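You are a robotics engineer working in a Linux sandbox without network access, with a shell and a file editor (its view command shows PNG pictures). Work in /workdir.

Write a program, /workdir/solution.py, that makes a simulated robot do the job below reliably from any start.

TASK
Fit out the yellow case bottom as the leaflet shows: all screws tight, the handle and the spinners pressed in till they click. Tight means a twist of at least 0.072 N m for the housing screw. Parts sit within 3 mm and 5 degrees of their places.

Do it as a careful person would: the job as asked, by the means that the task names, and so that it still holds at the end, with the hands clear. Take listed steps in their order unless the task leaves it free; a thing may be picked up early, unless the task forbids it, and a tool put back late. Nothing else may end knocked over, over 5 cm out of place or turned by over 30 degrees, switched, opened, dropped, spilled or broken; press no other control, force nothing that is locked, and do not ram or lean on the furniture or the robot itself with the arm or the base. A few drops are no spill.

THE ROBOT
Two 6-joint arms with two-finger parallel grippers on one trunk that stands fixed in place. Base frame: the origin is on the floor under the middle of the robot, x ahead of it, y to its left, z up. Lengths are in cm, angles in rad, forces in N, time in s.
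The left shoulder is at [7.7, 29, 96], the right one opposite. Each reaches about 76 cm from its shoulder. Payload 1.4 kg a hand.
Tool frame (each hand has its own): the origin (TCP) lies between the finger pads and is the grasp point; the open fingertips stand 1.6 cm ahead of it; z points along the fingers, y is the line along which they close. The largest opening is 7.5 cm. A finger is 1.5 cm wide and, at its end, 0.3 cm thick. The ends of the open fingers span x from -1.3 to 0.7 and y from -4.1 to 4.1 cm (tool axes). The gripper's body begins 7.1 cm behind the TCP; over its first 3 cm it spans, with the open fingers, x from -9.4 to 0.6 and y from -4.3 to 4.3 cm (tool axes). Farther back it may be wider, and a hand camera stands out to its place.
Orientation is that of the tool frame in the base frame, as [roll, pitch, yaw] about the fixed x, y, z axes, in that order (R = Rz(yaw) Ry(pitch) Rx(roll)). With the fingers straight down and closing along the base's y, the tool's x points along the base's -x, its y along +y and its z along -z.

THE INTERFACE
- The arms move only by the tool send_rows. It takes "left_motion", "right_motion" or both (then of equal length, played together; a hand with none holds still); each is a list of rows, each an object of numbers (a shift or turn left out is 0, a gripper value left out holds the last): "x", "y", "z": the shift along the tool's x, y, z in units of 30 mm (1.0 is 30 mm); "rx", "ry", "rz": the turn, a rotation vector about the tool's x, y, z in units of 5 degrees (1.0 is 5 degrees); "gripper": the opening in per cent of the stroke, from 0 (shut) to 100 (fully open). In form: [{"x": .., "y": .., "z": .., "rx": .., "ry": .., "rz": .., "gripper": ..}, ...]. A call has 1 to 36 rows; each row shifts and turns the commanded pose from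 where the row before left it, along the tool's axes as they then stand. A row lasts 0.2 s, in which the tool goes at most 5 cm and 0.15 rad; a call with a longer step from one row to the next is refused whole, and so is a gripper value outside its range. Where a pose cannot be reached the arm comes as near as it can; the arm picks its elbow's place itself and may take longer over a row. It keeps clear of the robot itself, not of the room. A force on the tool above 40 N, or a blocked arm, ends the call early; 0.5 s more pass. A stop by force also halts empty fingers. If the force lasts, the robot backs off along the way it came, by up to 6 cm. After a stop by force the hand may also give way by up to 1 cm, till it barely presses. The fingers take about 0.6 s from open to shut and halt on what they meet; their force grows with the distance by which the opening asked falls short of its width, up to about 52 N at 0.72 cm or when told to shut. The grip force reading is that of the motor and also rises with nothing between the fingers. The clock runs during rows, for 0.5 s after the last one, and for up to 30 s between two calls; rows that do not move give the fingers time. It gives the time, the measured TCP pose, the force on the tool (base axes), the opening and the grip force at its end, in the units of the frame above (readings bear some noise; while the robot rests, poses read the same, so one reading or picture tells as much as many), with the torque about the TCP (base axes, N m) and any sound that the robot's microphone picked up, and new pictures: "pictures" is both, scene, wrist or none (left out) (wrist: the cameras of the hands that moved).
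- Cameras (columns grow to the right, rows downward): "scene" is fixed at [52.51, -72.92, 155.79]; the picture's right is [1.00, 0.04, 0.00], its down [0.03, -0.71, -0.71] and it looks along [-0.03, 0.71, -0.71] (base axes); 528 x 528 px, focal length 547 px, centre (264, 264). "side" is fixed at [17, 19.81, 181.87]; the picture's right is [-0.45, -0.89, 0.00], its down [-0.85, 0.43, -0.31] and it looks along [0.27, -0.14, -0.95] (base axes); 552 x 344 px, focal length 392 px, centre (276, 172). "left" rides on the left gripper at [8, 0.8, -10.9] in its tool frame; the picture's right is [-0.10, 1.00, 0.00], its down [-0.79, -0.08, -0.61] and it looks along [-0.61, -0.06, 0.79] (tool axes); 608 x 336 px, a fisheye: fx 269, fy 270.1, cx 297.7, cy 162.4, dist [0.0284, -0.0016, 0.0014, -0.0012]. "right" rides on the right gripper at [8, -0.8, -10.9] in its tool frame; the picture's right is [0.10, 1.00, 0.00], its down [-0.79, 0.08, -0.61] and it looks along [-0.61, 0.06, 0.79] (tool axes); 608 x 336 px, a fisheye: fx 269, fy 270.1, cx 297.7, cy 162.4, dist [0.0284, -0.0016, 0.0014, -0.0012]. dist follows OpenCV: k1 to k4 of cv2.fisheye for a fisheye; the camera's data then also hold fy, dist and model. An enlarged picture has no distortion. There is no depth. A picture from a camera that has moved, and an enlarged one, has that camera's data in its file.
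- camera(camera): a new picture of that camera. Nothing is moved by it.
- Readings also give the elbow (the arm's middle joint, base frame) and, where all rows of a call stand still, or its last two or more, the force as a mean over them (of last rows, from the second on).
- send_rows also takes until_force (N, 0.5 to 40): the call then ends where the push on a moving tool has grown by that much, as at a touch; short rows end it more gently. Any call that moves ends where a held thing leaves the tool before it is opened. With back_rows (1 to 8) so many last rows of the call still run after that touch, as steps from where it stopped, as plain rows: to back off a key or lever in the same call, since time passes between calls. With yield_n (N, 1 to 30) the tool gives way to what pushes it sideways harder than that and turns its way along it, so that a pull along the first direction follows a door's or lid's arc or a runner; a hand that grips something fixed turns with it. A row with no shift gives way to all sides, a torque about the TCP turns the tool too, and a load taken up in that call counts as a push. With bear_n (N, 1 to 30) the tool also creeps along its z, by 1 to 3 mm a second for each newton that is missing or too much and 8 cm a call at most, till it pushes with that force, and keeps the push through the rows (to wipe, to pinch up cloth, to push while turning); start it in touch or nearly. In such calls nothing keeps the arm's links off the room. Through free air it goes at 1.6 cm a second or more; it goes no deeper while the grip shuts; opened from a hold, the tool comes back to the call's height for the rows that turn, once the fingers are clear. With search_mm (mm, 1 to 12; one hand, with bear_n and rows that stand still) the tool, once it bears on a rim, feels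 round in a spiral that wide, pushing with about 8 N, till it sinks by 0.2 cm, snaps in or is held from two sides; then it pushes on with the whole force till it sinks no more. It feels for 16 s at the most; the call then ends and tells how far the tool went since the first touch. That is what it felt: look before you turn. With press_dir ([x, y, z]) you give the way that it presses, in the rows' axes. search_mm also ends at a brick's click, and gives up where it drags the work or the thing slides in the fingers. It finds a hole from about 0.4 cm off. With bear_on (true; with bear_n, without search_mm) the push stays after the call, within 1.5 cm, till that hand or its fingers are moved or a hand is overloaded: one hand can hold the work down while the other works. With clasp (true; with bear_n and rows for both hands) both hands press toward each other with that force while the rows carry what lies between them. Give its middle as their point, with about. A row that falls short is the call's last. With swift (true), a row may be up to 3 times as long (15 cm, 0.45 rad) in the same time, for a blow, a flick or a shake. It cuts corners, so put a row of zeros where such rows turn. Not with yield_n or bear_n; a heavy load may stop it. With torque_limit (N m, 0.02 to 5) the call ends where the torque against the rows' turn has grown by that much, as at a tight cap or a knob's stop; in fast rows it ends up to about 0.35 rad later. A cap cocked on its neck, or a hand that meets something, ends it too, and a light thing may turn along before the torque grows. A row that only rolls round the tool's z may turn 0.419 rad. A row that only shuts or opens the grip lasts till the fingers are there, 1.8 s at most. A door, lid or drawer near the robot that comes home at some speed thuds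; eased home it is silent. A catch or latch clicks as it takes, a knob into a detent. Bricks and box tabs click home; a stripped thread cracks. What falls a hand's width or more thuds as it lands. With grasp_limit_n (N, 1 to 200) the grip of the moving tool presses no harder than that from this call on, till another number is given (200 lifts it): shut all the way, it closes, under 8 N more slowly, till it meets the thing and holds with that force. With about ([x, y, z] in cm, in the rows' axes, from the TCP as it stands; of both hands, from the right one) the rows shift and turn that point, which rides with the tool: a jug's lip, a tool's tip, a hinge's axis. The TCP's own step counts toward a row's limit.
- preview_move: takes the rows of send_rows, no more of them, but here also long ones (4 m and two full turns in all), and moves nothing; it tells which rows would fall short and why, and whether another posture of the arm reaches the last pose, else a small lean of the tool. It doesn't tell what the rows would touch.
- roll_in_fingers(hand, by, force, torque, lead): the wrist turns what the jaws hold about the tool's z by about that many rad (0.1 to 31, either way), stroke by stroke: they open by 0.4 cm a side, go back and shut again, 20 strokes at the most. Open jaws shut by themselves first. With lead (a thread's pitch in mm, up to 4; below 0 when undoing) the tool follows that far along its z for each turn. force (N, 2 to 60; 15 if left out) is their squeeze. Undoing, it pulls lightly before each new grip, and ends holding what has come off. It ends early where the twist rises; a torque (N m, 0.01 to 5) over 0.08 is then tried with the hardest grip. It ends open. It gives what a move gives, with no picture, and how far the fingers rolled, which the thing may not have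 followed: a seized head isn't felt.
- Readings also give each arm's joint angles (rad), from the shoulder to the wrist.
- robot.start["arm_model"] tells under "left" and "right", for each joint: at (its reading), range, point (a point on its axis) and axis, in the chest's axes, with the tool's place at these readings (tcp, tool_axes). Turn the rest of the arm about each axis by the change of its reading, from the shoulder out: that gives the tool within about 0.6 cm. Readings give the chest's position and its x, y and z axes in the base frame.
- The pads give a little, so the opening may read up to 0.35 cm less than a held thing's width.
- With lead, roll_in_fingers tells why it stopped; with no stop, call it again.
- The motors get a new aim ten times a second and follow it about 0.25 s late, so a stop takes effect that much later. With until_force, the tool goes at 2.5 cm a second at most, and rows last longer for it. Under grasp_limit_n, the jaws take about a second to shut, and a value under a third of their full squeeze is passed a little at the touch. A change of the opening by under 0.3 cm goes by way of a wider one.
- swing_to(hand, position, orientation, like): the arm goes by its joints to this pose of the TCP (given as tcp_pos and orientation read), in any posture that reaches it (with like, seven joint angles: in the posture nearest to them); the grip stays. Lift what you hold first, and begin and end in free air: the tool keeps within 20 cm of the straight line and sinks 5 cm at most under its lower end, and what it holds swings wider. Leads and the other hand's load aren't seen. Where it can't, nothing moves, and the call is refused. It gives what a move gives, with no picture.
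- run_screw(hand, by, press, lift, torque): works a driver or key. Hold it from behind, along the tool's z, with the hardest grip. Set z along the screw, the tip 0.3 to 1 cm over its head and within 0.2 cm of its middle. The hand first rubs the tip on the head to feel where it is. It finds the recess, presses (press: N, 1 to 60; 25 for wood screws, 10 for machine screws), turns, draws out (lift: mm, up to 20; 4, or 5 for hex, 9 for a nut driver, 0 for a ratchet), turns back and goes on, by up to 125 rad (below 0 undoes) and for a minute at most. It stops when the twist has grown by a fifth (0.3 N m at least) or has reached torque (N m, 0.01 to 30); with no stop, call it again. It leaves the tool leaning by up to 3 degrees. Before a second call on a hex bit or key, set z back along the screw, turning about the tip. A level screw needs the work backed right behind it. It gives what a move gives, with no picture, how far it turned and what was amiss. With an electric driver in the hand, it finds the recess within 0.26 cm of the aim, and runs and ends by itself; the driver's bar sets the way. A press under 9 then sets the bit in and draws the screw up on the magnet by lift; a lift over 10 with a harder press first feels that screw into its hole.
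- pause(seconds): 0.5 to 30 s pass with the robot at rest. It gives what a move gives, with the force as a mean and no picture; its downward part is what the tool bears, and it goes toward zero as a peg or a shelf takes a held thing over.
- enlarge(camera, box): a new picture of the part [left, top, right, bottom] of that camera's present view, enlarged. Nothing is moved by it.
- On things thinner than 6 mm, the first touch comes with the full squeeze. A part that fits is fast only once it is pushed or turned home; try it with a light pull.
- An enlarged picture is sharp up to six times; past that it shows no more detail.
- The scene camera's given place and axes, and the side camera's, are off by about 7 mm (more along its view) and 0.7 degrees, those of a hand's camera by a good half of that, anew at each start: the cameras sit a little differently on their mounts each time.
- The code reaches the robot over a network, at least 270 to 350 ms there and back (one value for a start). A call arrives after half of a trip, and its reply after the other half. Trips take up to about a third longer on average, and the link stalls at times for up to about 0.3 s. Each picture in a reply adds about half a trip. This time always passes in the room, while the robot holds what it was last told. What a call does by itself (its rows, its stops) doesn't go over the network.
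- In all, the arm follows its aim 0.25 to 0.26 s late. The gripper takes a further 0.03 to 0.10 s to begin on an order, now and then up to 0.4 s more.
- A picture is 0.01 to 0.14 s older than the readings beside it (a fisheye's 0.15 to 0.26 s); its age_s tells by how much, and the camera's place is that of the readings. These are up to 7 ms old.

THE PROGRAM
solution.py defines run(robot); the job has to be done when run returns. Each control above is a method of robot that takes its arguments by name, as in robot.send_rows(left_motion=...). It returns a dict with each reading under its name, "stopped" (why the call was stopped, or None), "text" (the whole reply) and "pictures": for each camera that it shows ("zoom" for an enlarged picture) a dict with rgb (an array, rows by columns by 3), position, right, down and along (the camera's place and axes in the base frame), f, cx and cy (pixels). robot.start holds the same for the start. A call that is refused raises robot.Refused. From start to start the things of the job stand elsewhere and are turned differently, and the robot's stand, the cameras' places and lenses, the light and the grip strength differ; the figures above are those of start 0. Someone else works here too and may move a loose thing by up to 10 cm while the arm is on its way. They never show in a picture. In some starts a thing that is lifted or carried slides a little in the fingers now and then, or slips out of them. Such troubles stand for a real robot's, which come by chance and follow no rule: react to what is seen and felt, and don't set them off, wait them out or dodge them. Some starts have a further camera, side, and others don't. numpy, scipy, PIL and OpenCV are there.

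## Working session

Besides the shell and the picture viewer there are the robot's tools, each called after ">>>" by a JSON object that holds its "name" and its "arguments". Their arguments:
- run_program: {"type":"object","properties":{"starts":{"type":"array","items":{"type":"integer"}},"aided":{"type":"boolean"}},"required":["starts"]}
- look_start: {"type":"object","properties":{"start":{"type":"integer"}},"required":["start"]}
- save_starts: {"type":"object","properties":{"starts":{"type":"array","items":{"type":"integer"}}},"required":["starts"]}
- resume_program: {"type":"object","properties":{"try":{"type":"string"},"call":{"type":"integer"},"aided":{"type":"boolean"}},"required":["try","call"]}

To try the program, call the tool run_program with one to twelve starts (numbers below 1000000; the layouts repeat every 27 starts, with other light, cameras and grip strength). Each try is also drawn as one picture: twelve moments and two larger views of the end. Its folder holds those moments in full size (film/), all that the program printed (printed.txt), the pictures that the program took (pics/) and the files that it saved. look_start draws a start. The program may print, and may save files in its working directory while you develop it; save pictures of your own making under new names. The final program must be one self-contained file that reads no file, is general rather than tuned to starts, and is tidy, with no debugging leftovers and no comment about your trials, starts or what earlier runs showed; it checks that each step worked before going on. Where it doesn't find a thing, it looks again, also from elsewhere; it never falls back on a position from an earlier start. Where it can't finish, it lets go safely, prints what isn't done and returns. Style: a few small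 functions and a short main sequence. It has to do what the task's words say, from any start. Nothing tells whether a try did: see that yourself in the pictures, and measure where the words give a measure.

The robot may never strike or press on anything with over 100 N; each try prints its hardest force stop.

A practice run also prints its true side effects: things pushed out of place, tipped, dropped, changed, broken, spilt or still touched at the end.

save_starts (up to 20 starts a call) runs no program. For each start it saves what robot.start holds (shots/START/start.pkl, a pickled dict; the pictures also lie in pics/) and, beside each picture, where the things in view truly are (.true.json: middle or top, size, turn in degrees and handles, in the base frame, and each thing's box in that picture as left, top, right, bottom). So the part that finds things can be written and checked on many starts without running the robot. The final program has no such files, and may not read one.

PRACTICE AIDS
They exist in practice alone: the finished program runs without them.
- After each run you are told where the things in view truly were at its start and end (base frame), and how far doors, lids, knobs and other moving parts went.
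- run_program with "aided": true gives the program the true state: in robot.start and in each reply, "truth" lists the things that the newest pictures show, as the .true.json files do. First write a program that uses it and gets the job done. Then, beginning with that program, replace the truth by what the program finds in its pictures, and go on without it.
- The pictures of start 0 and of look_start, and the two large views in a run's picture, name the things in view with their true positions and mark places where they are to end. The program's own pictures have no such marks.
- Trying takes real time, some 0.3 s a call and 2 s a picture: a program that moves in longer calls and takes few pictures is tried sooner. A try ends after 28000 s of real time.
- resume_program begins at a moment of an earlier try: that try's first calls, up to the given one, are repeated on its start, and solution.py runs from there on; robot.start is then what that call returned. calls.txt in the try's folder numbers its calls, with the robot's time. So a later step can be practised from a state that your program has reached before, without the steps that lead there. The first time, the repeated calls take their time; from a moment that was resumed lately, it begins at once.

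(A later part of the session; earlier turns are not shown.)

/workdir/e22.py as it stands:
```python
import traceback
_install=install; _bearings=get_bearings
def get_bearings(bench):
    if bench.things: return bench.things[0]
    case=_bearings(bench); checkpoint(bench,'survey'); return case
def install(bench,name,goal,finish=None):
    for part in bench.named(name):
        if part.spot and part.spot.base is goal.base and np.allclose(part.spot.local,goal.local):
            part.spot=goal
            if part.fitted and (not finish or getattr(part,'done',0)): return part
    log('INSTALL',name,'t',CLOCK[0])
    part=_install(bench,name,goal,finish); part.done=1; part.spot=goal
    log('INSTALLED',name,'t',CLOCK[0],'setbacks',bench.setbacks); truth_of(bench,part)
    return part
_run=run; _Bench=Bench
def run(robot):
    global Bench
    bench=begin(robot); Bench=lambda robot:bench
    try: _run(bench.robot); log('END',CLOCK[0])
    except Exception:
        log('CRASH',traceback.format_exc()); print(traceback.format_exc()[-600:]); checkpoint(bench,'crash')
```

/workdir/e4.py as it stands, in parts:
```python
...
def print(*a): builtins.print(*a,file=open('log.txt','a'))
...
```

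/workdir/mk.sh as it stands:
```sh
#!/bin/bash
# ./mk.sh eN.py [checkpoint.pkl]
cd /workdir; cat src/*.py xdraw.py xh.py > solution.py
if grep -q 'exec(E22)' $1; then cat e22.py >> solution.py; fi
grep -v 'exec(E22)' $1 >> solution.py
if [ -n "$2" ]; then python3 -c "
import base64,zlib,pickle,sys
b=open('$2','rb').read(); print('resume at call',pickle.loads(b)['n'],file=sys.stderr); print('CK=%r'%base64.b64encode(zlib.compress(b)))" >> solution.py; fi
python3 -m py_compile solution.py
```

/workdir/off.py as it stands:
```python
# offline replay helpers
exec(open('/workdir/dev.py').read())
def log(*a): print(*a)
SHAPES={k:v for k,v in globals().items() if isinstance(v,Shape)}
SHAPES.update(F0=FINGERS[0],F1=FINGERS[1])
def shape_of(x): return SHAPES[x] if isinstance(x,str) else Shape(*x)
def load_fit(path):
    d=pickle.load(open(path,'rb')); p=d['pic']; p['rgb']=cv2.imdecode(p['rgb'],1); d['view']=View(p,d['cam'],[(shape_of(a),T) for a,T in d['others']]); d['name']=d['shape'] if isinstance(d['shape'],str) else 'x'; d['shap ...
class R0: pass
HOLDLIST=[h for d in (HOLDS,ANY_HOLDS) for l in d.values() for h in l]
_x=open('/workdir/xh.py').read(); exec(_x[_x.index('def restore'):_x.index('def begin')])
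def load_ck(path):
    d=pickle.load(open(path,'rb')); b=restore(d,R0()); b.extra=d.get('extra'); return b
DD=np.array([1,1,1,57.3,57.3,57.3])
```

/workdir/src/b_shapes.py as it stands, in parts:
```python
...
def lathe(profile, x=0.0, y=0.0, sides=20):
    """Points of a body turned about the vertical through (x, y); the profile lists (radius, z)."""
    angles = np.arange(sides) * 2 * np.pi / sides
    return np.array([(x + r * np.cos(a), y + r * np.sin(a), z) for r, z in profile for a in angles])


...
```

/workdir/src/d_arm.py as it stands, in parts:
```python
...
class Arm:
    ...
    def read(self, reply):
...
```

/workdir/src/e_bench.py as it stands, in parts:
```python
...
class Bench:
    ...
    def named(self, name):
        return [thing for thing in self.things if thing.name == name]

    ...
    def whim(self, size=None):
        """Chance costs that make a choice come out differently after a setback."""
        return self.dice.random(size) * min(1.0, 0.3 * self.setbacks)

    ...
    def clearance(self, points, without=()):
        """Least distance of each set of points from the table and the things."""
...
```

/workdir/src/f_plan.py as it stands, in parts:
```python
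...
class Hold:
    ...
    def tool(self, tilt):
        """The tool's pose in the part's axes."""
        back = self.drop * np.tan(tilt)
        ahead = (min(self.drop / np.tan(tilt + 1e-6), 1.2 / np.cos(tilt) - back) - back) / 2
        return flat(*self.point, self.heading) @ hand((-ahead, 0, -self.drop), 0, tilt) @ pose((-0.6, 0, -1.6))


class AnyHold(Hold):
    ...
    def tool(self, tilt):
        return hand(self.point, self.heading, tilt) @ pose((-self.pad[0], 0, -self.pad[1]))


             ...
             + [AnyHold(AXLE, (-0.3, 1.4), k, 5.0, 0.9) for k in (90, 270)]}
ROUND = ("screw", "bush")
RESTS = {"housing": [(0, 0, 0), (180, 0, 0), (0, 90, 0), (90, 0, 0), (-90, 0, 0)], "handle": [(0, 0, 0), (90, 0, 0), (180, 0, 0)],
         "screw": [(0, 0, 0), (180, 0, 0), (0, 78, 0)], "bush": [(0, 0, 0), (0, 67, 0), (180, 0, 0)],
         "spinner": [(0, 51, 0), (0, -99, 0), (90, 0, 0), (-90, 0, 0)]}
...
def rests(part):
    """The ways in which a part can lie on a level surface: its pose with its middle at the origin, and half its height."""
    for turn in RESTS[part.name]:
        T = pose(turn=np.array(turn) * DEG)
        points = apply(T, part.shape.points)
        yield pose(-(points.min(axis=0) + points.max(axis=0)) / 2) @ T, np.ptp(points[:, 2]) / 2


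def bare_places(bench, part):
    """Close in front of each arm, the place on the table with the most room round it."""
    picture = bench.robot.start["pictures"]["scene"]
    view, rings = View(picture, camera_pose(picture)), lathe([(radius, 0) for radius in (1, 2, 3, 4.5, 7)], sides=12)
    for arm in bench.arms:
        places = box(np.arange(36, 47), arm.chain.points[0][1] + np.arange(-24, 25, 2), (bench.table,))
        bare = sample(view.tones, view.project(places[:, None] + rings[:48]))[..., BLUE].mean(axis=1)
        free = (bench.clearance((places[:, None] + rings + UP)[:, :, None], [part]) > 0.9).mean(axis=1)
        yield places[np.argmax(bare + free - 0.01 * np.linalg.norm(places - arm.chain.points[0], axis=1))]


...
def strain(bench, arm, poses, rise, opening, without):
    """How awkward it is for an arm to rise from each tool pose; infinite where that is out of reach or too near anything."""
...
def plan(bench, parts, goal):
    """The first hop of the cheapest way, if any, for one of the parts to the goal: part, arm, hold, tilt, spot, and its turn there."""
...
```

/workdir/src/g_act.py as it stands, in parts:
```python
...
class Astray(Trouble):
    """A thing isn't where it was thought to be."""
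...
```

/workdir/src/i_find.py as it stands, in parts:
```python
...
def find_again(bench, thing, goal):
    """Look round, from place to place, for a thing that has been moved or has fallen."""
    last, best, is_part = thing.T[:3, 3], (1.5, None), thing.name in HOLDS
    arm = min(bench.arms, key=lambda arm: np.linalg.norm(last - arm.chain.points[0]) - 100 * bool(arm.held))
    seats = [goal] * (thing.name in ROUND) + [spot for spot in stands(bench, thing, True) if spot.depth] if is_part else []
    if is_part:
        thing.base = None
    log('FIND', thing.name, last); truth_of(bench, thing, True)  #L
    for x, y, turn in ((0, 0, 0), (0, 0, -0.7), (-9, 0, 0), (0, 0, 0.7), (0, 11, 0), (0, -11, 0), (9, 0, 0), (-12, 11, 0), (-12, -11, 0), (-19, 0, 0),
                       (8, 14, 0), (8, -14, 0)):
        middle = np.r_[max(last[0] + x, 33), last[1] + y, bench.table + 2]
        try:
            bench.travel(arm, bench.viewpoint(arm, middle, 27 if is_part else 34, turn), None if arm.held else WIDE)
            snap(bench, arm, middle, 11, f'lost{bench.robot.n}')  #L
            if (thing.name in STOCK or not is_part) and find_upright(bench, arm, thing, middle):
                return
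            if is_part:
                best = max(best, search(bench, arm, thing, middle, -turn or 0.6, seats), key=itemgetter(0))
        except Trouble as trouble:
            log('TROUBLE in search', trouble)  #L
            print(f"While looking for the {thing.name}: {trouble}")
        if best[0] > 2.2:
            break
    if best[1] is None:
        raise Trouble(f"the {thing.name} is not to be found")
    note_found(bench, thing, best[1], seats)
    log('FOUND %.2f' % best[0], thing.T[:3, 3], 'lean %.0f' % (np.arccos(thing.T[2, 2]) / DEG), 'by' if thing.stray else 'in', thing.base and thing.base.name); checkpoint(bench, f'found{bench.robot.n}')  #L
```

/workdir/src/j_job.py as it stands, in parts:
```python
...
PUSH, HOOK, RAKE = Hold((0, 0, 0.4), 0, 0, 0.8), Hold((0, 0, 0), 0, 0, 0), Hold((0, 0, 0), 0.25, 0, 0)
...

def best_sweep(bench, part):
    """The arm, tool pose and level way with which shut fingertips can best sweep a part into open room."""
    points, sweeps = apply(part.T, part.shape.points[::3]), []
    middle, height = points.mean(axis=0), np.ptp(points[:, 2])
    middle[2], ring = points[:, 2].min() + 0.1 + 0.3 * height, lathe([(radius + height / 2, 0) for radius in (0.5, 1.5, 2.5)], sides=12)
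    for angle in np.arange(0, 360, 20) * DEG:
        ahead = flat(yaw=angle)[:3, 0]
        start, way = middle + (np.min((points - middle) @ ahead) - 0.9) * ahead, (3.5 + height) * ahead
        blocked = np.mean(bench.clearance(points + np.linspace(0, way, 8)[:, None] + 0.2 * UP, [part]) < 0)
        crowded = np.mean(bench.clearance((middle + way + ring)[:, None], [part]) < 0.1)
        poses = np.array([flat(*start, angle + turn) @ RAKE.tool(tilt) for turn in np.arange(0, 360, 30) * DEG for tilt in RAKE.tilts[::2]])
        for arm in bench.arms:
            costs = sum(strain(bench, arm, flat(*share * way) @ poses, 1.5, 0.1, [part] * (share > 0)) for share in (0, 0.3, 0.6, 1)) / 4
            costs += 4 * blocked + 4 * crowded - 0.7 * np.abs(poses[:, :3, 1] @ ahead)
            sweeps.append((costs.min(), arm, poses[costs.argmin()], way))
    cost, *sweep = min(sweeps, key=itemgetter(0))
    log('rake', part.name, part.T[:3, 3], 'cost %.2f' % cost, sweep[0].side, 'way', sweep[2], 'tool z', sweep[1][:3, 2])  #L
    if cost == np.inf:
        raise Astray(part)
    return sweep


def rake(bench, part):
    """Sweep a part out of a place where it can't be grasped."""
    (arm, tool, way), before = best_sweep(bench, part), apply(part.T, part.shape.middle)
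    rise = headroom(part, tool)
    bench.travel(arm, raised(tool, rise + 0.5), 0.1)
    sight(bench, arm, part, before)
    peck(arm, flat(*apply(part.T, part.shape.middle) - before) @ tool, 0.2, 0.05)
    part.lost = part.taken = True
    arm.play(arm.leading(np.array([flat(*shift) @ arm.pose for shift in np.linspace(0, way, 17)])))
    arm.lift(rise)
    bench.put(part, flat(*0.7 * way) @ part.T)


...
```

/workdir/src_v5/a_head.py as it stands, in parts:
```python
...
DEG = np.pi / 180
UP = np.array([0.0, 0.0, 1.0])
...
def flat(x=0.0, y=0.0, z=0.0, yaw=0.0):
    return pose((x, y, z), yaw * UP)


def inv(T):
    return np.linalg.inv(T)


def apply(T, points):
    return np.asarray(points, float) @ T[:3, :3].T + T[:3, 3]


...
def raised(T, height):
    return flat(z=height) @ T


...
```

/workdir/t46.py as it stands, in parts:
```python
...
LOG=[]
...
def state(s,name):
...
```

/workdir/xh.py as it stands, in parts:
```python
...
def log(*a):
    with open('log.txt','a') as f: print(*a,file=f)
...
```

```bash
cd /workdir; cat > t56.py <<'E'
# planner / rake on random fallen poses (rake assumed to move the part by 0.8 way)
__name__='x'; _a=sys_argv=__import__('sys').argv; _s=_a[:]; del _a[1:]; exec(open('/workdir/t46.py').read()); sys.argv=_s
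def drop(b,part,T):
    T=raised(T,95-T[2,3]); P=apply(T,part.shape.points[::3]); hs=np.arange(0,25,.02); c=b.clearance(P[None]-hs[:,None,None]*UP,[part]); return raised(T,-hs[np.argmax(c<0)-1])
def chain(b,part,goal):
    out=''
    for hop in range(8):
        step=plan(b,[part],goal)
        if step is None:
            t=time.time()
            try: arm,tool,way=best_sweep(b,part)
            except Trouble: return out+'X'
            part.T=drop(b,part,flat(*.8*way)@part.T); out+='R(%.0fs)'%(time.time()-t); continue
        part,arm,hold,tilt,spot,turn=step; out+='h'
        part.T=spot.T@turn; part.base=spot.base; part.local=inv(spot.base.T)@part.T if spot.base else None; part.stray=not spot.base
        if spot is goal: return out
    return out+'X'
name=sys.argv[1]; rng=np.random.default_rng(int(sys.argv[3])); ok=0
for i in range(int(sys.argv[2])):
    s=int(rng.choice([1,2,3,5,7,8,10,12,14,15,16])); b,goals=state(s,name); g=int(rng.integers(4)); part=b.named(name)[g%len(b.named(name))]; goal=goals[g]
    if name not in('housing','handle'):
        for p,gg in zip(b.named(name)[:g],goals): p.base,p.local,p.T,p.fitted=gg.base,gg.local,gg.T,True
    R=list(rests(part))
    while True:
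        u=rng.choice([0,0,rng.random(),rng.random(),1]); xy=part.T[:2,3]*(1-u)+goal.T[:2,3]*u+rng.normal(0,3,2); k=int(rng.integers(len(R))) if name=='spinner' else int(rng.choice([1,2,2,2])) if name=='screw' else int(rng.integers(3)) if name in ROUND else 0
        T=drop(b,part,flat(*xy,95,rng.uniform(0,6.28))@R[k][0])
        low=apply(T,part.shape.points)[:,2].min(); under=b.clearance(np.r_[apply(T,part.shape.middle)[:2],low][None],[part])
        if under<.1 and low<b.table+7.1: break
    part.T,part.base,part.stray,part.taken=T,None,True,True; del LOG[:]; t=time.time()
    n=chain(b,part,goal); ok+=n[-1]!='X'
    print(i,s,'goal',g,'rest',k,'at',T[:3,3].round(1),'h %.1f'%(low-b.table),'in case',apply(inv(b.named('case')[0].T),T[:3,3])[:2].round(1),'axis',T[:3,2].round(1),n,'%.0fs'%(time.time()-t),flush=True)
    if 'R' in n or 'X' in n:
        for l in LOG: print('      ',l[:170])
print('ok',ok)
E
export OMP_NUM_THREADS=1; (timeout 500 python3 t56.py screw 24 1 > /tmp/o1.txt 2>&1 &) ; timeout 500 python3 t56.py spinner 16 1 > /tmp/o2.txt 2>&1; cat /tmp/o1.txt /tmp/o2.txt
```

```text
0 8 goal 2 rest 2 at [66.5 -9.  79.8] h 5.3 in case [8.2 9. ] axis [ 0.5 -0.9  0.2] R(4s)R(4s)R(4s)R(5s)R(5s)R(5s)hh 57s
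       rake screw [66.505 -8.962 79.82 ] cost 0.49 right way [-2.223  3.85   0.   ] tool z [ 0.579  0.335 -0.743]
       rake screw [64.726 -5.882 78.58 ] cost 0.52 right way [-2.223  3.85   0.   ] tool z [ 0.669 -0.    -0.743]
       rake screw [62.948 -2.802 78.58 ] cost 0.30 right way [-0.772  4.378  0.   ] tool z [ 0.659  0.116 -0.743]
       rake screw [62.33   0.701 78.58 ] cost 0.34 left way [-0.772 -4.378  0.   ] tool z [ 0.659 -0.116 -0.743]
       rake screw [61.713 -2.802 78.58 ] cost 0.19 right way [-0.772  4.378  0.   ] tool z [ 0.659  0.116 -0.743]
       rake screw [61.095  0.701 78.58 ] cost 0.24 left way [-3.406 -2.858  0.   ] tool z [ 0.629 -0.229 -0.743]
       plan screw [58.37  -1.585 78.58 ] -> [ 37.    -16.299  74.567] table  left AnyHold tilt 114 tool z [ 0.274 -0.52  -0.809] [-0.    -0.588 -0.809] incline -0.00 cost 9.25
       plan screw [ 37.    -16.299  74.567] -> [ 63.646 -10.03   80.056] housing goal right AnyHold tilt 48 tool z [-0.     0.5   -0.866] [ 0.728 -0.15  -0.669] incline -0.00 co
1 3 goal 1 rest 1 at [46.8  8.2 78.4] h 4.0 in case [-7.2 -7.3] axis [ 0.  0. -1.] X 9s
       rake screw [46.798  8.194 78.42 ] cost inf left way [5.11 0.   0.  ] tool z [ 0.  0. -1.]
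2 1 goal 3 rest 2 at [ 29.8 -29.5  74.6] h 0.0 in case [ 30.9 -26. ] axis [-0.9 -0.2  0.2] hh 8s
3 16 goal 1 rest 2 at [ 46.5 -20.7  74.5] h 0.0 in case [22.8 -7.6] axis [ 0.2 -1.   0.2] hh 8s
4 5 goal 2 rest 2 at [ 34.  -20.1  74.5] h 0.0 in case [ 21.4 -21.4] axis [-0.6 -0.8  0.2] hh 4s
5 14 goal 3 rest 2 at [ 36.3 -16.8  75.8] h 1.2 in case [ 17.2 -19.8] axis [ 0.  -1.   0.2] h 4s
6 1 goal 0 rest 2 at [52.1 -2.1 78.6] h 4.0 in case [ 2.8 -4.7] axis [0.4 0.9 0.2] hh 7s
7 8 goal 0 rest 2 at [55.2 -5.3 78.6] h 4.0 in case [ 4.9 -2.4] axis [-0.6 -0.7  0.2] hh 4s
8 15 goal 3 rest 2 at [ 33.8 -28.3  74.4] h 0.0 in case [ 27.4 -20.1] axis [-0.8 -0.5  0.2] R(3s)h 11s
       rake screw [ 33.767 -28.297  74.42 ] cost -0.26 right way [-4.446  0.     0.   ] tool z [-0. -0. -1.]
       plan screw [ 30.21  -28.297  74.42 ] -> [ 48.306 -10.827  79.908] housing goal right AnyHold tilt -42 tool z [ 0.498  0.312 -0.809] [ 0.411 -0.528 -0.743] incline 0.00 co
9 15 goal 0 rest 2 at [61.1  6.5 79.7] h 5.3 in case [-8.4  5.9] axis [0.  1.  0.2] R(5s)R(4s)R(4s)R(5s)R(5s)R(5s)R(5s)R(5s)X 69s
       rake screw [61.081  6.464 79.68 ] cost -0.01 left way [-2.223 -3.85   0.   ] tool z [ 0.509 -0.294 -0.809]
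       rake screw [59.303  3.384 78.42 ] cost -0.01 left way [-0.772 -4.378  0.   ] tool z [ 0.579 -0.102 -0.809]
       rake screw [58.685 -0.119 78.42 ] cost -0.02 right way [ 2.223 -3.85   0.   ] tool z [ 0.509  0.294 -0.809]
       rake screw [60.464 -3.199 78.42 ] cost 0.04 right way [-0.772  4.378  0.   ] tool z [ 0.579  0.102 -0.809]
       rake screw [59.846  0.304 78.42 ] cost 0.11 right way [ 2.223 -3.85   0.   ] tool z [ 0.509  0.294 -0.809]
       rake screw [61.624 -2.777 78.42 ] cost 0.16 right way [-0.772  4.378  0.   ] tool z [ 0.659  0.116 -0.743]
       rake screw [61.007  0.726 78.42 ] cost 0.22 right way [ 0.772 -4.378  0.   ] tool z [ 0.659  0.116 -0.743]
       rake screw [61.624 -2.777 78.42 ] cost 0.16 right way [-0.772  4.378  0.   ] tool z [ 0.659  0.116 -0.743]
10 12 goal 3 rest 1 at [ 42.1 -35.8  74.4] h 0.0 in case [ 37.8 -11.6] axis [ 0.  0. -1.] R(3s)R(2s)R(2s)R(2s)R(2s)R(2s)R(2s)R(2s)X 51s
       rake screw [ 42.073 -35.796  74.4  ] cost -0.40 right way [-0.887 -5.032  0.   ] tool z [ 0.401 -0.071 -0.914]
       rake screw [ 41.363 -39.821  74.4  ] cost -0.50 right way [-3.914 -3.285  0.   ] tool z [ 0.134 -0.159 -0.978]
       rake screw [ 38.232 -42.449  74.4  ] cost -0.53 right way [-2.555 -4.425  0.   ] tool z [ 0.18  -0.104 -0.978]
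       rake screw [ 36.188 -45.989  74.4  ] cost -0.53 right way [-2.555 -4.425  0.   ] tool z [ 0.18  -0.104 -0.978]
       rake screw [ 34.144 -49.53   74.4  ] cost -0.53 right way [2.555 4.425 0.   ] tool z [ 0.18  -0.104 -0.978]
       rake screw [ 36.188 -45.989  74.4  ] cost -0.53 right way [-2.555 -4.425  0.   ] tool z [ 0.18  -0.104 -0.978]
       rake screw [ 34.144 -49.53   74.4  ] cost -0.53 right way [2.555 4.425 0.   ] tool z [ 0.18  -0.104 -0.978]
       rake screw [ 36.188 -45.989  74.4  ] cost -0.53 right way [-2.555 -4.425  0.   ] tool z [ 0.18  -0.104 -0.978]
11 14 goal 1 rest 2 at [39.3 -1.2 74.6] h 0.0 in case [  1.9 -15.8] axis [-0.9  0.4  0.2] h 4s
12 15 goal 3 rest 2 at [ 36.4 -28.3  74.4] h 0.0 in case [ 27.3 -17.5] axis [ 1.  -0.   0.2] R(3s)h 11s
       rake screw [ 36.375 -28.337  74.42 ] cost -0.28 right way [-4.178 -1.521  0.   ] tool z [ 0.139 -0.382 -0.914]
       plan screw [ 33.032 -29.553  74.42 ] -> [ 48.306 -10.827  79.908] housing goal right AnyHold tilt 54 tool z [-0.407  0.011 -0.914] [ 0.685 -0.43  -0.588] incline -0.00 co
13 1 goal 0 rest 2 at [63.  12.4 81.6] h 7.0 in case [-12.2   5.7] axis [0.7 0.7 0.2] R(5s)hh 16s
       rake screw [63.022 12.395 81.64 ] cost -0.06 left way [0.772 4.378 0.   ] tool z [ 0.579 -0.102 -0.809]
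       plan screw [63.64  15.898 81.64 ] -> [37.    42.284 74.623] table  left AnyHold tilt 102 tool z [ 0.514  0.054 -0.856] [ 0.     0.407 -0.914] incline -0.33 cost 8.52
       plan screw [37.    42.284 74.623] -> [63.384  9.617 80.112] housing goal left AnyHold tilt 48 tool z [ 0.    -0.5   -0.866] [ 0.736  0.102 -0.669] incline -0.00 cost 3.64
14 2 goal 1 rest 2 at [45.7 -2.6 74.2] h 0.0 in case [  5.1 -11.8] axis [-0.1 -1.   0.2] R(10s)hh 24s
       rake screw [45.662 -2.558 74.24 ] cost 0.39 right way [-0.772  4.378  0.   ] tool z [ 0.659  0.116 -0.743]
       plan screw [45.044  0.945 74.24 ] -> [38.783 52.215 74.238] table  left AnyHold tilt 78 tool z [-0. -0. -1.] [ 0.  0. -1.] incline -0.00 cost 8.99
       plan screw [38.783 52.215 74.238] -> [51.64  11.774 79.727] housing goal left AnyHold tilt -36 tool z [ 0.473 -0.473 -0.743] [ 0.389  0.44  -0.809] incline 0.00 cost 3.50
15 10 goal 1 rest 1 at [ 34.1 -26.6  74.4] h 0.0 in case [ 26.3 -23.4] axis [ 0.  0. -1.] R(4s)R(4s)R(3s)R(3s)R(2s)R(3s)R(3s)R(2s)X 59s
       rake screw [ 34.067 -26.621  74.44 ] cost -0.53 right way [-0.887 -5.032  0.   ] tool z [ 0.205 -0.036 -0.978]
       rake screw [ 33.357 -30.647  74.44 ] cost -0.53 right way [-0.887 -5.032  0.   ] tool z [ 0.205 -0.036 -0.978]
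       rake screw [ 32.647 -34.673  74.44 ] cost -0.53 right way [-0.887 -5.032  0.   ] tool z [ 0.205 -0.036 -0.978]
       rake screw [ 31.937 -38.699  74.44 ] cost -0.54 right way [-2.555 -4.425  0.   ] tool z [ 0.091 -0.052 -0.995]
       rake screw [ 29.893 -42.239  74.44 ] cost -0.54 right way [-2.555 -4.425  0.   ] tool z [ 0.091 -0.052 -0.995]
       rake screw [ 27.849 -45.78   74.44 ] cost -0.54 right way [2.555 4.425 0.   ] tool z [ 0.091 -0.052 -0.995]
       rake screw [ 29.893 -42.239  74.44 ] cost -0.54 right way [-2.555 -4.425  0.   ] tool z [ 0.091 -0.052 -0.995]
       rake screw [ 27.849 -45.78   74.44 ] cost -0.54 right way [2.555 4.425 0.   ] tool z [ 0.091 -0.052 -0.995]
16 12 goal 1 rest 2 at [51.6 10.1 79.7] h 5.3 in case [-8.7 -5.6] axis [-0.8 -0.6  0.2] h 4s
17 5 goal 3 rest 1 at [42.7 -8.8 74.5] h 0.0 in case [ 10.2 -12.6] axis [ 0. -0. -1.] R(7s)R(6s)R(5s)R(4s)R(4s)R(4s)R(5s)R(5s)X 72s
       rake screw [42.748 -8.81  74.52 ] cost -0.22 right way [-2.555  4.425  0.   ] tool z [ 0.509  0.294 -0.809]
       rake screw [40.704 -5.27  74.52 ] cost -0.46 right way [-3.914  3.285  0.   ] tool z [ 0.199  0.237 -0.951]
       rake screw [37.572 -2.642 74.52 ] cost -0.50 right way [-3.914  3.285  0.   ] tool z [ 0.199  0.237 -0.951]
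       rake screw [34.441 -0.014 74.52 ] cost -0.50 left way [-3.914 -3.285  0.   ] tool z [ 0.199 -0.237 -0.951]
       rake screw [31.309 -2.642 74.52 ] cost -0.52 right way [-3.914  3.285  0.   ] tool z [ 0.134  0.159 -0.978]
       rake screw [28.177 -0.014 74.52 ] cost -0.52 left way [3.914 3.285 0.   ] tool z [ 0.134 -0.159 -0.978]
       rake screw [31.309  2.614 74.52 ] cost -0.52 left way [-3.914 -3.285  0.   ] tool z [ 0.134 -0.159 -0.978]
       rake screw [28.177 -0.014 74.52 ] cost -0.52 left way [3.914 3.285 0.   ] tool z [ 0.134 -0.159 -0.978]
18 16 goal 2 rest 2 at [62.  -6.7 79.8] h 5.3 in case [8.6 7.8] axis [ 1.  -0.2  0.2] hh 8s
0 8 goal 2 rest 3 at [ 63.7 -12.3  83.3] h 7.0 in case [11.7  6.3] axis [0.9 0.5 0. ] R(8s)hh 43s
       rake spinner [ 63.717 -12.349  83.28 ] cost 0.53 right way [-3.908  6.769  0.   ] tool z [ 0.644  0.372 -0.669]
       plan spinner [60.591 -6.934 81.54 ] -> [ 35.65  -18.142  76.274] table  right AnyHold tilt 126 tool z [ 0.52   0.274 -0.809] [ 0.     0.588 -0.809] incline -0.00 cost 10.
       plan spinner [ 35.65  -18.142  76.274] -> [ 63.533 -13.879  81.516] bush goal right AnyHold tilt 54 tool z [ 0.    -0.588 -0.809] [ 0.809 -0.024 -0.588] incline -0.00 cos
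1 3 goal 1 rest 1 at [ 64.  -31.2  77.6] h 2.2 in case [33.9  5.4] axis [ 0.6  0.8 -0.2] R(2s)R(2s)X 41s
       rake spinner [ 63.963 -31.216  77.62 ] cost 0.13 right way [4.244 7.351 0.   ] tool z [ 0.579 -0.335 -0.743]
       rake spinner [ 67.358 -25.335  75.42 ] cost 0.88 right way [7.977 2.903 0.   ] tool z [ 0.732 -0.129 -0.669]
       rake spinner [ 73.74  -23.013  75.42 ] cost inf left way [8.489 0.    0.   ] tool z [ 0.  0. -1.]
2 3 goal 2 rest 2 at [ 55.  -29.4  78.3] h 2.2 in case [31.1 -3.3] axis [ 0. -1.  0.] hhh 24s
3 10 goal 1 rest 2 at [ 66.6 -29.   78.3] h 2.2 in case [32.   8.7] axis [-0.8  0.6  0. ] hh 16s
4 2 goal 1 rest 1 at [ 63.2 -32.9  77.5] h 2.2 in case [34.9  6.5] axis [-0.1  1.  -0.2] R(3s)R(3s)R(4s)X 60s
       rake spinner [ 63.183 -32.886  77.48 ] cost -0.20 right way [1.474 8.36  0.   ] tool z [ 0.492 -0.087 -0.866]
       rake spinner [ 64.362 -26.198  75.28 ] cost 0.27 right way [ 7.977 -2.903  0.   ] tool z [ 0.579  0.102 -0.809]
       rake spinner [ 70.744 -28.52   75.28 ] cost 0.58 right way [1.474 8.36  0.   ] tool z [ 0.659 -0.116 -0.743]
       rake spinner [ 71.923 -21.833  75.28 ] cost inf left way [8.489 0.    0.   ] tool z [ 0.  0. -1.]
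5 2 goal 2 rest 1 at [ 55.4 -40.   77.5] h 2.2 in case [42.3 -1.1] axis [-1.   0.2 -0.2] hh 13s
6 15 goal 3 rest 2 at [ 52.4 -24.8  76.1] h 0.0 in case [23.2 -1.5] axis [-0.  1.  0.] hhh 24s
7 10 goal 0 rest 0 at [ 55.6 -23.6  77.5] h 2.1 in case [25.5 -1.7] axis [-0.2  0.7  0.6] hh 19s
8 15 goal 3 rest 1 at [ 62.  -35.4  77.7] h 2.2 in case [33.5  8.4] axis [ 1.  -0.  -0.2] R(3s)R(2s)R(2s)R(3s)R(3s)hh 90s
       rake spinner [ 62.023 -35.442  77.66 ] cost 0.01 right way [1.474 8.36  0.   ] tool z [ 0.579 -0.102 -0.809]
       rake spinner [ 63.202 -28.754  77.66 ] cost 0.10 right way [ 1.474 -8.36   0.   ] tool z [ 0.579  0.102 -0.809]
       rake spinner [ 64.381 -35.442  77.66 ] cost 0.22 right way [-1.474 -8.36   0.   ] tool z [ 0.659 -0.116 -0.743]
       rake spinner [ 63.202 -42.13   75.46 ] cost 0.21 right way [-4.244 -7.351  0.   ] tool z [ 0.579 -0.335 -0.743]
       rake spinner [ 59.807 -48.011  75.46 ] cost -0.03 right way [-4.244 -7.351  0.   ] tool z [ 0.509 -0.294 -0.809]
       plan spinner [ 56.411 -53.892  75.46 ] -> [ 36.    -38.221  75.445] table  right AnyHold tilt 126 tool z [ 0.454 -0.019 -0.891] [ 0.     0.454 -0.891] incline -0.00 cost 
       plan spinner [ 36.    -38.221  75.445] -> [ 48.162 -14.674  81.368] bush goal right AnyHold tilt -54 tool z [-0.    -0.707 -0.707] [ 0.03   0.808 -0.588] incline 0.00 cos
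9 10 goal 3 rest 2 at [ 60.9 -30.6  78.3] h 2.2 in case [33.   2.9] axis [-1.  -0.2  0. ] hh 13s
10 14 goal 1 rest 2 at [ 63.1 -26.7  78.5] h 2.2 in case [29.   6.2] axis [-0.6  0.8  0. ] hh 15s
```

```bash
cd /workdir; cat > ed.py <<'E'
def sub(p,*pairs):
    s=open(p).read()
    for a,b in zip(pairs[::2],pairs[1::2]):
        assert s.count(a)==1,(p,a,s.count(a)); s=s.replace(a,b)
    open(p,'w').write(s)
def part(p,a,b):
    s=open(p).read(); return s[s.index(a):s.index(b)] if b else s[s.index(a):]
E
python3 - <<'E'
exec(open('ed.py').read())
p='src/j_job.py'
sub(p,part(p,'def best_sweep','def rake'),'''def sweeps(bench, part, length, aside):
    """Ways to sweep a part along with the shut fingertips, each as its cost, the arm, the tool's first pose and the level way."""
    points = apply(part.T, part.shape.points[::3])
    middle, height = np.r_[points.mean(axis=0)[:2], points[:, 2].min()], np.ptp(points[:, 2])
    level = 0.1 + height * (0.6 if part.T[2, 2] < -0.9 else 0.3)
    ring = lathe([(radius + height / 2, level) for radius in (0.5, 1.5, 2.5)], sides=12)
    for angle in np.arange(0, 360, 20) * DEG:
        axes = flat(*middle, angle)
        start, way = apply(axes, (apply(inv(axes), points)[:, 0].min() - 0.9, aside, level)), length * axes[:3, 0]
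        blocked = np.mean(bench.clearance(points + np.linspace(0, way, 8)[:, None] + 0.2 * UP, [part]) < 0)
        crowded = np.mean(bench.clearance((middle + way + ring)[:, None], [part]) < 0.1)
        far = min(np.linalg.norm((middle + way - arm.chain.points[0])[:2]) for arm in bench.arms)
        cost = 5 * blocked + 3 * crowded + 0.4 * max(far, 44) + max(0, NEAREST - (middle + way)[0]) + 0.3 * bench.clearance((middle + way)[None], [part])
        poses = np.array([flat(*start, angle + turn) @ RAKE.tool(tilt) for turn in np.arange(0, 360, 30) * DEG for tilt in RAKE.tilts[::2]])
        for arm in bench.arms:
            costs = sum(strain(bench, arm, flat(*share * way) @ poses, 1.5, 0.1, [part] * (share > 0)) for share in (0, 0.3, 0.6, 1)) / 4
            costs += cost - 0.7 * np.abs(poses[:, :3, 1] @ axes[:3, 0])
            yield costs.min(), arm, poses[costs.argmin()], way


def best_sweep(bench, part):
    """A long sweep that meets a part in its middle if there is room for one, or else a short one."""
    for length, aside in ((3 + np.ptp(apply(part.T, part.shape.points)[:, 2]), 0), (2, 0), (2.5, 0.6), (2.5, -0.6)):
        cost, *sweep = min(sweeps(bench, part, length, aside), key=itemgetter(0))
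        log('rake', part.name, part.T[:3, 3], 'cost %.2f' % cost, sweep[0].side, 'way', sweep[2], aside, 'tool z', sweep[1][:3, 2])  #L
        if cost < np.inf:
            return sweep
    raise Astray(part)


''')
sub('src/f_plan.py','np.arange(36, 47)','np.arange(NEAREST, NEAREST + 11)','ROUND = ("screw", "bush")\n','ROUND = ("screw", "bush")\nNEAREST = 36  # nearer to the robot than this, nothing is put on the table\n')
sub('t56.py',"part.T=drop(b,part,flat(*.8*way)@part.T);","part.T=drop(b,part,flat(*.8*way+part.T[:3,3],rng.normal(0,.6))@flat(*-part.T[:3,3])@(part.T if part.T[2,2]>-.9 or part.name!='screw' else flat(*part.T[:3,3],rng.uniform(0,6))@list(rests(part))[2][0]));")
E
export OMP_NUM_THREADS=1; (timeout 400 python3 t56.py screw 30 1 > /tmp/o1.txt 2>&1 &) ; timeout 400 python3 t56.py spinner 16 1 > /tmp/o2.txt 2>&1; grep -v "^       plan" /tmp/o1.txt /tmp/o2.txt -h | cut -c1-150
```

```text
0 8 goal 2 rest 2 at [66.5 -9.  79.8] h 5.3 in case [8.2 9. ] axis [ 0.5 -0.9  0.2] R(4s)R(5s)hh 26s
       rake screw [66.505 -8.962 79.82 ] cost 25.64 right way [-3.708  1.35   0.   ] 0 tool z [ 0.659  0.116 -0.743]
       rake screw [63.538 -7.883 79.62 ] cost 24.15 right way [-3.946  0.     0.   ] 0 tool z [ 0.579  0.335 -0.743]
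1 1 goal 0 rest 2 at [62.6  8.3 79.9] h 5.3 in case [-8.   5.5] axis [-0.9  0.3  0.2] hh 5s
2 16 goal 0 rest 2 at [ 47.4 -12.1  81.5] h 7.0 in case [14.1 -6.7] axis [-1.   0.1  0.2] hh 5s
3 2 goal 3 rest 2 at [ 35.5 -27.6  75.4] h 1.2 in case [ 30.4 -21.3] axis [ 1.  -0.2  0.2] h 5s
4 7 goal 2 rest 2 at [ 50.2 -21.4  75.9] h 1.2 in case [27.8 -6.4] axis [0.9 0.2 0.2] hh 6s
5 12 goal 2 rest 2 at [ 46.6 -22.   76.4] h 2.0 in case [23.6 -8.1] axis [-0.1  1.   0.2] hh 4s
6 5 goal 3 rest 2 at [47.5 -6.5 79.7] h 5.2 in case [ 7.9 -7.8] axis [-0.4 -0.9  0.2] h 4s
7 14 goal 3 rest 1 at [ 39.2 -20.   74.6] h 0.0 in case [ 20.6 -17.1] axis [-0. -0. -1.] R(4s)h 12s
       rake screw [ 39.246 -19.997  74.6  ] cost 17.30 right way [2.305 3.992 0.   ] 0 tool z [ 0.407 -0.    -0.914]
8 10 goal 1 rest 2 at [ 34.6 -27.5  74.4] h 0.0 in case [ 27.2 -23. ] axis [0.2 1.  0.2] hh 8s
9 12 goal 2 rest 1 at [65.6 -9.8 78.4] h 4.0 in case [10.   9.9] axis [ 0.  0. -1.] R(6s)X 24s
       rake screw [65.641 -9.759 78.4  ] cost inf left way [4.61 0.   0.  ] 0 tool z [ 0.  0. -1.]
       rake screw [65.641 -9.759 78.4  ] cost 27.44 right way [ 0.347 -1.97   0.   ] 0 tool z [ 0.698 -0.254 -0.669]
       rake screw [ 66.172 -11.162  78.38 ] cost inf left way [3.946 0.    0.   ] 0 tool z [ 0.  0. -1.]
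       rake screw [ 66.172 -11.162  78.38 ] cost inf left way [2. 0. 0.] 0 tool z [ 0.  0. -1.]
       rake screw [ 66.172 -11.162  78.38 ] cost inf left way [2.5 0.  0. ] 0.6 tool z [ 0.  0. -1.]
       rake screw [ 66.172 -11.162  78.38 ] cost inf left way [2.5 0.  0. ] -0.6 tool z [ 0.  0. -1.]
10 8 goal 2 rest 2 at [ 60.4 -10.   79.7] h 5.2 in case [9.4 2.9] axis [ 0.1 -1.   0.2] hh 10s
11 15 goal 0 rest 2 at [ 34.7 -12.1  75.6] h 1.2 in case [ 11.2 -19.8] axis [-0.4  0.9  0.2] h 4s
12 1 goal 2 rest 1 at [ 41.  -21.1  74.7] h 0.0 in case [ 22.2 -15.1] axis [ 0. -0. -1.] R(5s)h 13s
       rake screw [ 40.961 -21.147  74.66 ] cost 17.09 right way [-2.305  3.992  0.   ] 0 tool z [ 0.18   0.104 -0.978]
13 1 goal 2 rest 2 at [ 37.  -27.4  75.8] h 1.2 in case [ 28.6 -18.8] axis [-0.9  0.5  0.2] hh 4s
14 8 goal 2 rest 2 at [ 45.5 -30.5  76.6] h 2.0 in case [ 30.3 -11.3] axis [-0.9  0.3  0.2] hh 4s
15 10 goal 1 rest 2 at [ 36.1 -25.8  75.6] h 1.2 in case [ 25.7 -21.3] axis [-0.9 -0.5  0.2] hh 5s
16 2 goal 3 rest 2 at [ 45.4 -12.7  74.2] h 0.0 in case [ 15.2 -11.8] axis [-0.4 -0.9  0.2] R(8s)h 16s
       rake screw [ 45.446 -12.691  74.24 ] cost 18.78 right way [-0.685  3.886  0.   ] 0 tool z [ 0.229  0.629 -0.743]
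17 10 goal 0 rest 1 at [ 37.1 -22.9  75.6] h 1.2 in case [ 22.9 -20. ] axis [ 0.  0. -1.] R(4s)hh 12s
       rake screw [ 37.053 -22.899  75.64 ] cost 17.06 right way [ 0.801 -4.54   0.   ] 0 tool z [ 0.205  0.036 -0.978]
18 16 goal 0 rest 2 at [ 44.3 -13.8  78.5] h 4.0 in case [15.9 -9.9] axis [-0.8  0.6  0.2] R(9s)hh 19s
       rake screw [ 44.268 -13.823  78.54 ] cost 18.99 right way [-3.708  1.35   0.   ] 0 tool z [ 0.195 -0.071 -0.978]
19 2 goal 3 rest 2 at [ 39.1 -28.6  74.2] h 0.0 in case [ 31.3 -17.7] axis [-0.4  0.9  0.2] R(4s)h 12s
       rake screw [ 39.093 -28.639  74.24 ] cost 17.17 right way [-0.685 -3.886  0.   ] 0 tool z [ 0.205 -0.036 -0.978]
20 12 goal 3 rest 2 at [47.5 -8.4 79.7] h 5.3 in case [10.  -8.3] axis [-0.7  0.7  0.2] R(9s)h 18s
       rake screw [47.488 -8.403 79.66 ] cost 17.90 right way [-3.946  0.     0.   ] 0 tool z [ 0.     0.309 -0.951]
21 12 goal 2 rest 1 at [ 37.7 -21.3  74.4] h 0.0 in case [ 23.6 -17.1] axis [-0. -0. -1.] R(4s)hh 15s
       rake screw [ 37.686 -21.285  74.4  ] cost 17.07 right way [-0.801  4.54   0.   ] 0 tool z [ 0.205  0.036 -0.978]
22 12 goal 2 rest 2 at [ 40.7 -28.4  75.6] h 1.2 in case [ 30.5 -13.5] axis [-0.8 -0.6  0.2] hh 5s
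23 5 goal 3 rest 2 at [ 50.6 -10.5  81.5] h 7.0 in case [11.9 -4.8] axis [1.  0.2 0.2] hh 10s
24 16 goal 0 rest 1 at [53.  -2.  78.6] h 4.0 in case [ 4.  -1.3] axis [-0.  0. -1.] R(8s)hh 19s
       rake screw [52.952 -1.984 78.56 ] cost 20.15 right way [-4.61  0.    0.  ] 0 tool z [ 0.25   0.433 -0.866]
25 16 goal 1 rest 1 at [ 36.  -16.4  75.8] h 1.2 in case [ 18.6 -18.1] axis [ 0.  0. -1.] R(5s)h 15s
       rake screw [ 36.001 -16.426  75.76 ] cost 17.06 right way [ 0.801 -4.54   0.   ] 0 tool z [ 0.205  0.036 -0.978]
26 3 goal 3 rest 2 at [ 39.4 -26.5  75.6] h 1.2 in case [ 26.6 -18.5] axis [-0.6  0.8  0.2] h 4s
27 2 goal 0 rest 2 at [ 45.9 -14.3  74.2] h 0.0 in case [ 16.8 -11.3] axis [-0.1 -1.   0.2] R(9s)R(9s)hh 31s
       rake screw [ 45.861 -14.28   74.24 ] cost 19.20 left way [-0.685  3.886  0.   ] 0 tool z [ 0.478 -0.569 -0.669]
       rake screw [ 45.313 -11.171  74.24 ] cost 17.84 right way [-0.685 -3.886  0.   ] 0 tool z [ 0.659 -0.116 -0.743]
28 8 goal 0 rest 1 at [ 37.4 -25.6  75.8] h 1.2 in case [ 25.7 -19.6] axis [ 0. -0. -1.] R(4s)hh 18s
       rake screw [ 37.397 -25.603  75.8  ] cost 17.08 right way [ 2.305 -3.992  0.   ] 0 tool z [ 0.18   0.104 -0.978]
29 1 goal 1 rest 1 at [ 38.3 -16.5  74.7] h 0.0 in case [ 17.6 -18. ] axis [ 0. -0. -1.] R(6s)hh 17s
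       rake screw [ 38.262 -16.458  74.66 ] cost 17.09 right way [-0.801  4.54   0.   ] 0 tool z [ 0.304  0.054 -0.951]
ok 29
0 8 goal 2 rest 3 at [ 63.7 -12.3  83.3] h 7.0 in case [11.7  6.3] axis [0.9 0.5 0. ] R(12s)hh 49s
       rake spinner [ 63.717 -12.349  83.28 ] cost 26.36 right way [-5.604  4.703  0.   ] 0 tool z [ 0.52   0.62  -0.588]
1 12 goal 2 rest 3 at [ 46.6 -39.5  76.1] h 0.0 in case [41.1 -6.8] axis [ 0.3 -1.   0. ] hh 14s
2 16 goal 1 rest 2 at [ 65.5 -33.   78.5] h 2.2 in case [34.8 11.6] axis [-0.1  1.   0. ] R(3s)R(8s)R(4s)R(8s)R(11s)R(11s)hh 147s
       rake spinner [ 65.543 -32.965  78.46 ] cost 25.51 right way [3.658 6.336 0.   ] 0 tool z [ 0.588 -0.    -0.809]
       rake spinner [ 68.469 -27.896  78.44 ] cost 25.99 right way [1.27  7.205 0.   ] 0 tool z [ 0.579 -0.102 -0.809]
       rake spinner [ 69.485 -22.132  76.26 ] cost 26.61 right way [1.27  7.205 0.   ] 0 tool z [ 0.629  0.229 -0.743]
       rake spinner [ 70.502 -16.368  76.26 ] cost inf left way [7.316 0.    0.   ] 0 tool z [ 0.  0. -1.]
       rake spinner [ 70.502 -16.368  76.26 ] cost 27.20 right way [-0.347  1.97   0.   ] 0 tool z [ 0.732  0.129 -0.669]
       rake spinner [ 70.224 -14.793  76.26 ] cost inf left way [7.316 0.    0.   ] 0 tool z [ 0.  0. -1.]
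       rake spinner [ 70.224 -14.793  76.26 ] cost 28.85 right way [-0.347  1.97   0.   ] 0 tool z [ 0.569  0.478 -0.669]
       rake spinner [ 69.946 -13.217  80.24 ] cost 29.80 right way [-5.604  4.703  0.   ] 0 tool z [ 0.698  0.254 -0.669]
3 15 goal 0 rest 0 at [ 59.6 -30.1  77.7] h 2.2 in case [28.2  5.8] axis [-0.5  0.5  0.6] hhh 26s
4 14 goal 1 rest 1 at [46.6  1.1 79.6] h 4.0 in case [ 0.1 -8.4] axis [ 0.9 -0.4 -0.2] hh 27s
5 15 goal 3 rest 0 at [ 65.5 -34.4  77.7] h 2.2 in case [32.3 11.9] axis [-0.3 -0.7  0.6] R(3s)R(4s)h 46s
```

```bash
cd /workdir; python3 - <<'E'
exec(open('ed.py').read())
sub('src/i_find.py','''        middle = np.r_[max(last[0] + x, 33), last[1] + y, bench.table + 2]
''','''        middle = np.r_[max(last[0] + x, NEAREST - 3), last[1] + y, bench.table + 2]
        turn += 0.5 * (bench.whim() - bench.whim())
''','''    if best[1] is None:
''','''    if best[1] is None:
        bench.setbacks += 3
''')
E
cat fake.py | head -80; ./mk.sh e22.py; export OMP_NUM_THREADS=1; (python3 fake.py 3 > /tmp/fa.txt 2>&1 &); sleep 3; ./mk.sh e23.py; python3 fake.py 5 2>&1 | tail -5; sleep 45; tail -5 /tmp/fa.txt; grep -c . /tmp/f3/log.txt; grep -E "TROUBLE|CRASH|END|INSTALLED" /tmp/f3/log.txt /tmp/f5/log.txt | cut -c1-150
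```

```text
# kinematic stand-in for the robot, to catch slips in the code before a run
import pickle,sys
exec(open('/workdir/solution.py').read())
class Fake:
    class Refused(Exception): pass
    def __init__(s,n):
        s.start=pickle.load(open(f'/workdir/shots/{n}/start.pkl','rb')); s.r=dict(s.start); s.ch={h:Chain(s.start,h) for h in('left','right')}
        s.T={h:frame(Rotation.from_euler('xyz',s.r[h+'_orientation']).as_matrix(),s.r[h+'_tcp_pos']) for h in s.ch}
    def out(s,h):
        q,e=s.ch[h].inverse(s.T[h]); j=np.zeros(7); j[s.ch[h].moving]=q[0]
        if e[0]>0.1: print('short',e,h,s.T[h][:3,3],[f.name for f in traceback.extract_stack()][-8:-1])
        s.r.update({h+'_tcp_pos':s.T[h][:3,3].tolist(),h+'_orientation':Rotation.from_matrix(s.T[h][:3,:3]).as_euler('xyz').tolist(),h+'_joint angles':j.tolist(),'text':''}); return dict(s.r)
    def swing_to(s,hand,position,orientation,like): s.T[hand]=frame(Rotation.from_euler('xyz',orientation).as_matrix(),position); print('swing',hand,np.array(position)); return s.out(hand)
    def send_rows(s,**k):
        h='left' if 'left_motion' in k else 'right'; zs=[]
        for r in k[h+'_motion']:
            assert np.linalg.norm([r['x'],r['y'],r['z']])*3<5 and np.linalg.norm([r['rx'],r['ry'],r['rz']])*5*DEG<.15
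            s.T[h]=s.T[h]@pose(3*np.array([r['x'],r['y'],r['z']]),5*DEG*np.array([r['rx'],r['ry'],r['rz']])); zs.append(s.T[h][2,3])
            if 'gripper' in r: s.r[h+'_width']=r['gripper']*.075 or WIDTH[0]
        if 0: print('rows',h,len(zs),s.T[h][:3,3],'z %.1f..%.1f'%(min(zs),max(zs)),'tilt %.0f'%(np.arccos(-s.T[h][2,2])/DEG))
        return s.out(h)
    def camera(s,camera):
        if camera=='scene': return {'pictures':s.start['pictures']}
        p=dict(s.start['pictures'][camera]); T0=frame(Rotation.from_euler('xyz',s.start[camera+'_orientation']).as_matrix(),s.start[camera+'_tcp_pos']); C=s.T[camera]@inv(T0)@camera_pose(p)
        p.update(position=C[:3,3],right=C[:3,0],down=C[:3,1],along=C[:3,2]); return {'pictures':{camera:p}}
    def pause(s,seconds): return s.out('left')
    def enlarge(s,camera,box): return {'pictures':{'zoom':s.camera(camera)['pictures'][camera]}}
_bf=best_fit
def best_fit(views,shape,prior,spread,enough=0.7,tries=5):
    return prior,0.9,loose(.02,.05)**2
WIDTH=[1]; INT=[0]
_ti=tighten
def tighten(*a):
    INT[0]=1; _ti(*a); INT[0]=0
_pick=pick
def pick(b,a,p,hold,t): WIDTH[0]=hold.width-.1; _pick(b,a,p,hold,t)
_press=press
def press(arm,seat,at,most): arm.play([arm.aims(seat)[0]]*2)
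_ts=turn_screw
def turn_screw(*a): WIDTH[0]=.8; return _ts(*a)
_sight=sight
def sight(b,a,t,*r,**k):
    v=_sight(b,a,t,*r,**k)
    if t.name=='screw' and INT[0]: t.T=t.base.T@flat(HOLE_X,0,max(FLANGE,t.local[2,3]-.35))
    return v
def snap(*a): pass
_log=log
def log(*a):
    if a[0]=='FORCED DROP': WIDTH[0]=0.05
    _log(*a)
_search=search
def search(b,arm,part,middle,turn,seats):
    _search(b,arm,part,middle,turn,seats)
    R=list(rests(part)); rng=b.dice; T=flat(*middle[:2]+rng.normal(0,2,2),95,rng.uniform(0,6.28))@R[rng.integers(2)][0]
    P=apply(T,part.shape.points[::3]); hs=np.arange(0,25,.02); c=b.clearance(P[None]-hs[:,None,None]*UP,[part]); return 3,raised(T,-hs[np.argmax(c<0)-1])
_sh=sight_held
def sight_held(b,arm,*a,**k): _sh(b,arm,*a,**k)
def truth_of(*a): pass
def pick_out(b,v,shape,middle,*a): return [flat(*middle)]
import sys as _s; _a=_s.argv; _s.argv=["x"]; _n=__name__; __name__="x"; _t=open("/workdir/t19.py").read(); exec(_t[_t.index("def true_bench"):_t.index("def free")]); _d=open("/workdir/dev.py").read(); exec("import glob,json\n"+_d[_d.index("def truth"):]); _s.argv=_a
def survey(b): b.things+=true_bench(int(sys.argv[1]))[0].things[1:]
os.makedirs('/tmp/f'+sys.argv[1],exist_ok=True); os.chdir('/tmp/f'+sys.argv[1]); os.system('rm -f log.txt'); run(Fake(int(sys.argv[1])))
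Setback with a handle: forced drop
swing left [ 26.  42. 101.]
Setback with a spinner: forced drop
Done: housings, screws, handle, bushes and spinners are fitted.
swing right [ 26. -42. 101.]
swing left [ 26.  42. 101.]
swing right [ 26. -42. 101.]
swing left [ 26.  42. 101.]
Done: housings, screws, handle, bushes and spinners are fitted.
swing right [ 26. -42. 101.]
921
/tmp/f3/log.txt:INSTALLED housing t 0.0 setbacks 0
/tmp/f3/log.txt:INSTALLED housing t 0.0 setbacks 0
/tmp/f3/log.txt:INSTALLED housing t 0.0 setbacks 0
/tmp/f3/log.txt:INSTALLED housing t 0.0 setbacks 0
/tmp/f3/log.txt:INSTALLED screw t 0.0 setbacks 0
/tmp/f3/log.txt:INSTALLED screw t 0.0 setbacks 0
/tmp/f3/log.txt:INSTALLED screw t 0.0 setbacks 0
/tmp/f3/log.txt:INSTALLED screw t 0.0 setbacks 0
/tmp/f3/log.txt:INSTALLED handle t 0.0 setbacks 0
/tmp/f3/log.txt:INSTALLED bush t 0.0 setbacks 0
/tmp/f3/log.txt:INSTALLED bush t 0.0 setbacks 0
/tmp/f3/log.txt:INSTALLED bush t 0.0 setbacks 0
/tmp/f3/log.txt:INSTALLED bush t 0.0 setbacks 0
/tmp/f3/log.txt:INSTALLED spinner t 0.0 setbacks 0
/tmp/f3/log.txt:INSTALLED spinner t 0.0 setbacks 0
/tmp/f3/log.txt:INSTALLED spinner t 0.0 setbacks 0
/tmp/f3/log.txt:INSTALLED spinner t 0.0 setbacks 0
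/tmp/f3/log.txt:END 0.0
/tmp/f5/log.txt:INSTALLED housing t 0.0 setbacks 0
/tmp/f5/log.txt:TROUBLE forced drop
/tmp/f5/log.txt:INSTALLED screw t 0.0 setbacks 1
/tmp/f5/log.txt:TROUBLE forced drop
/tmp/f5/log.txt:INSTALLED handle t 0.0 setbacks 1
/tmp/f5/log.txt:INSTALLED bush t 0.0 setbacks 0
/tmp/f5/log.txt:TROUBLE forced drop
/tmp/f5/log.txt:INSTALLED spinner t 0.0 setbacks 1
/tmp/f5/log.txt:END 0.0
```

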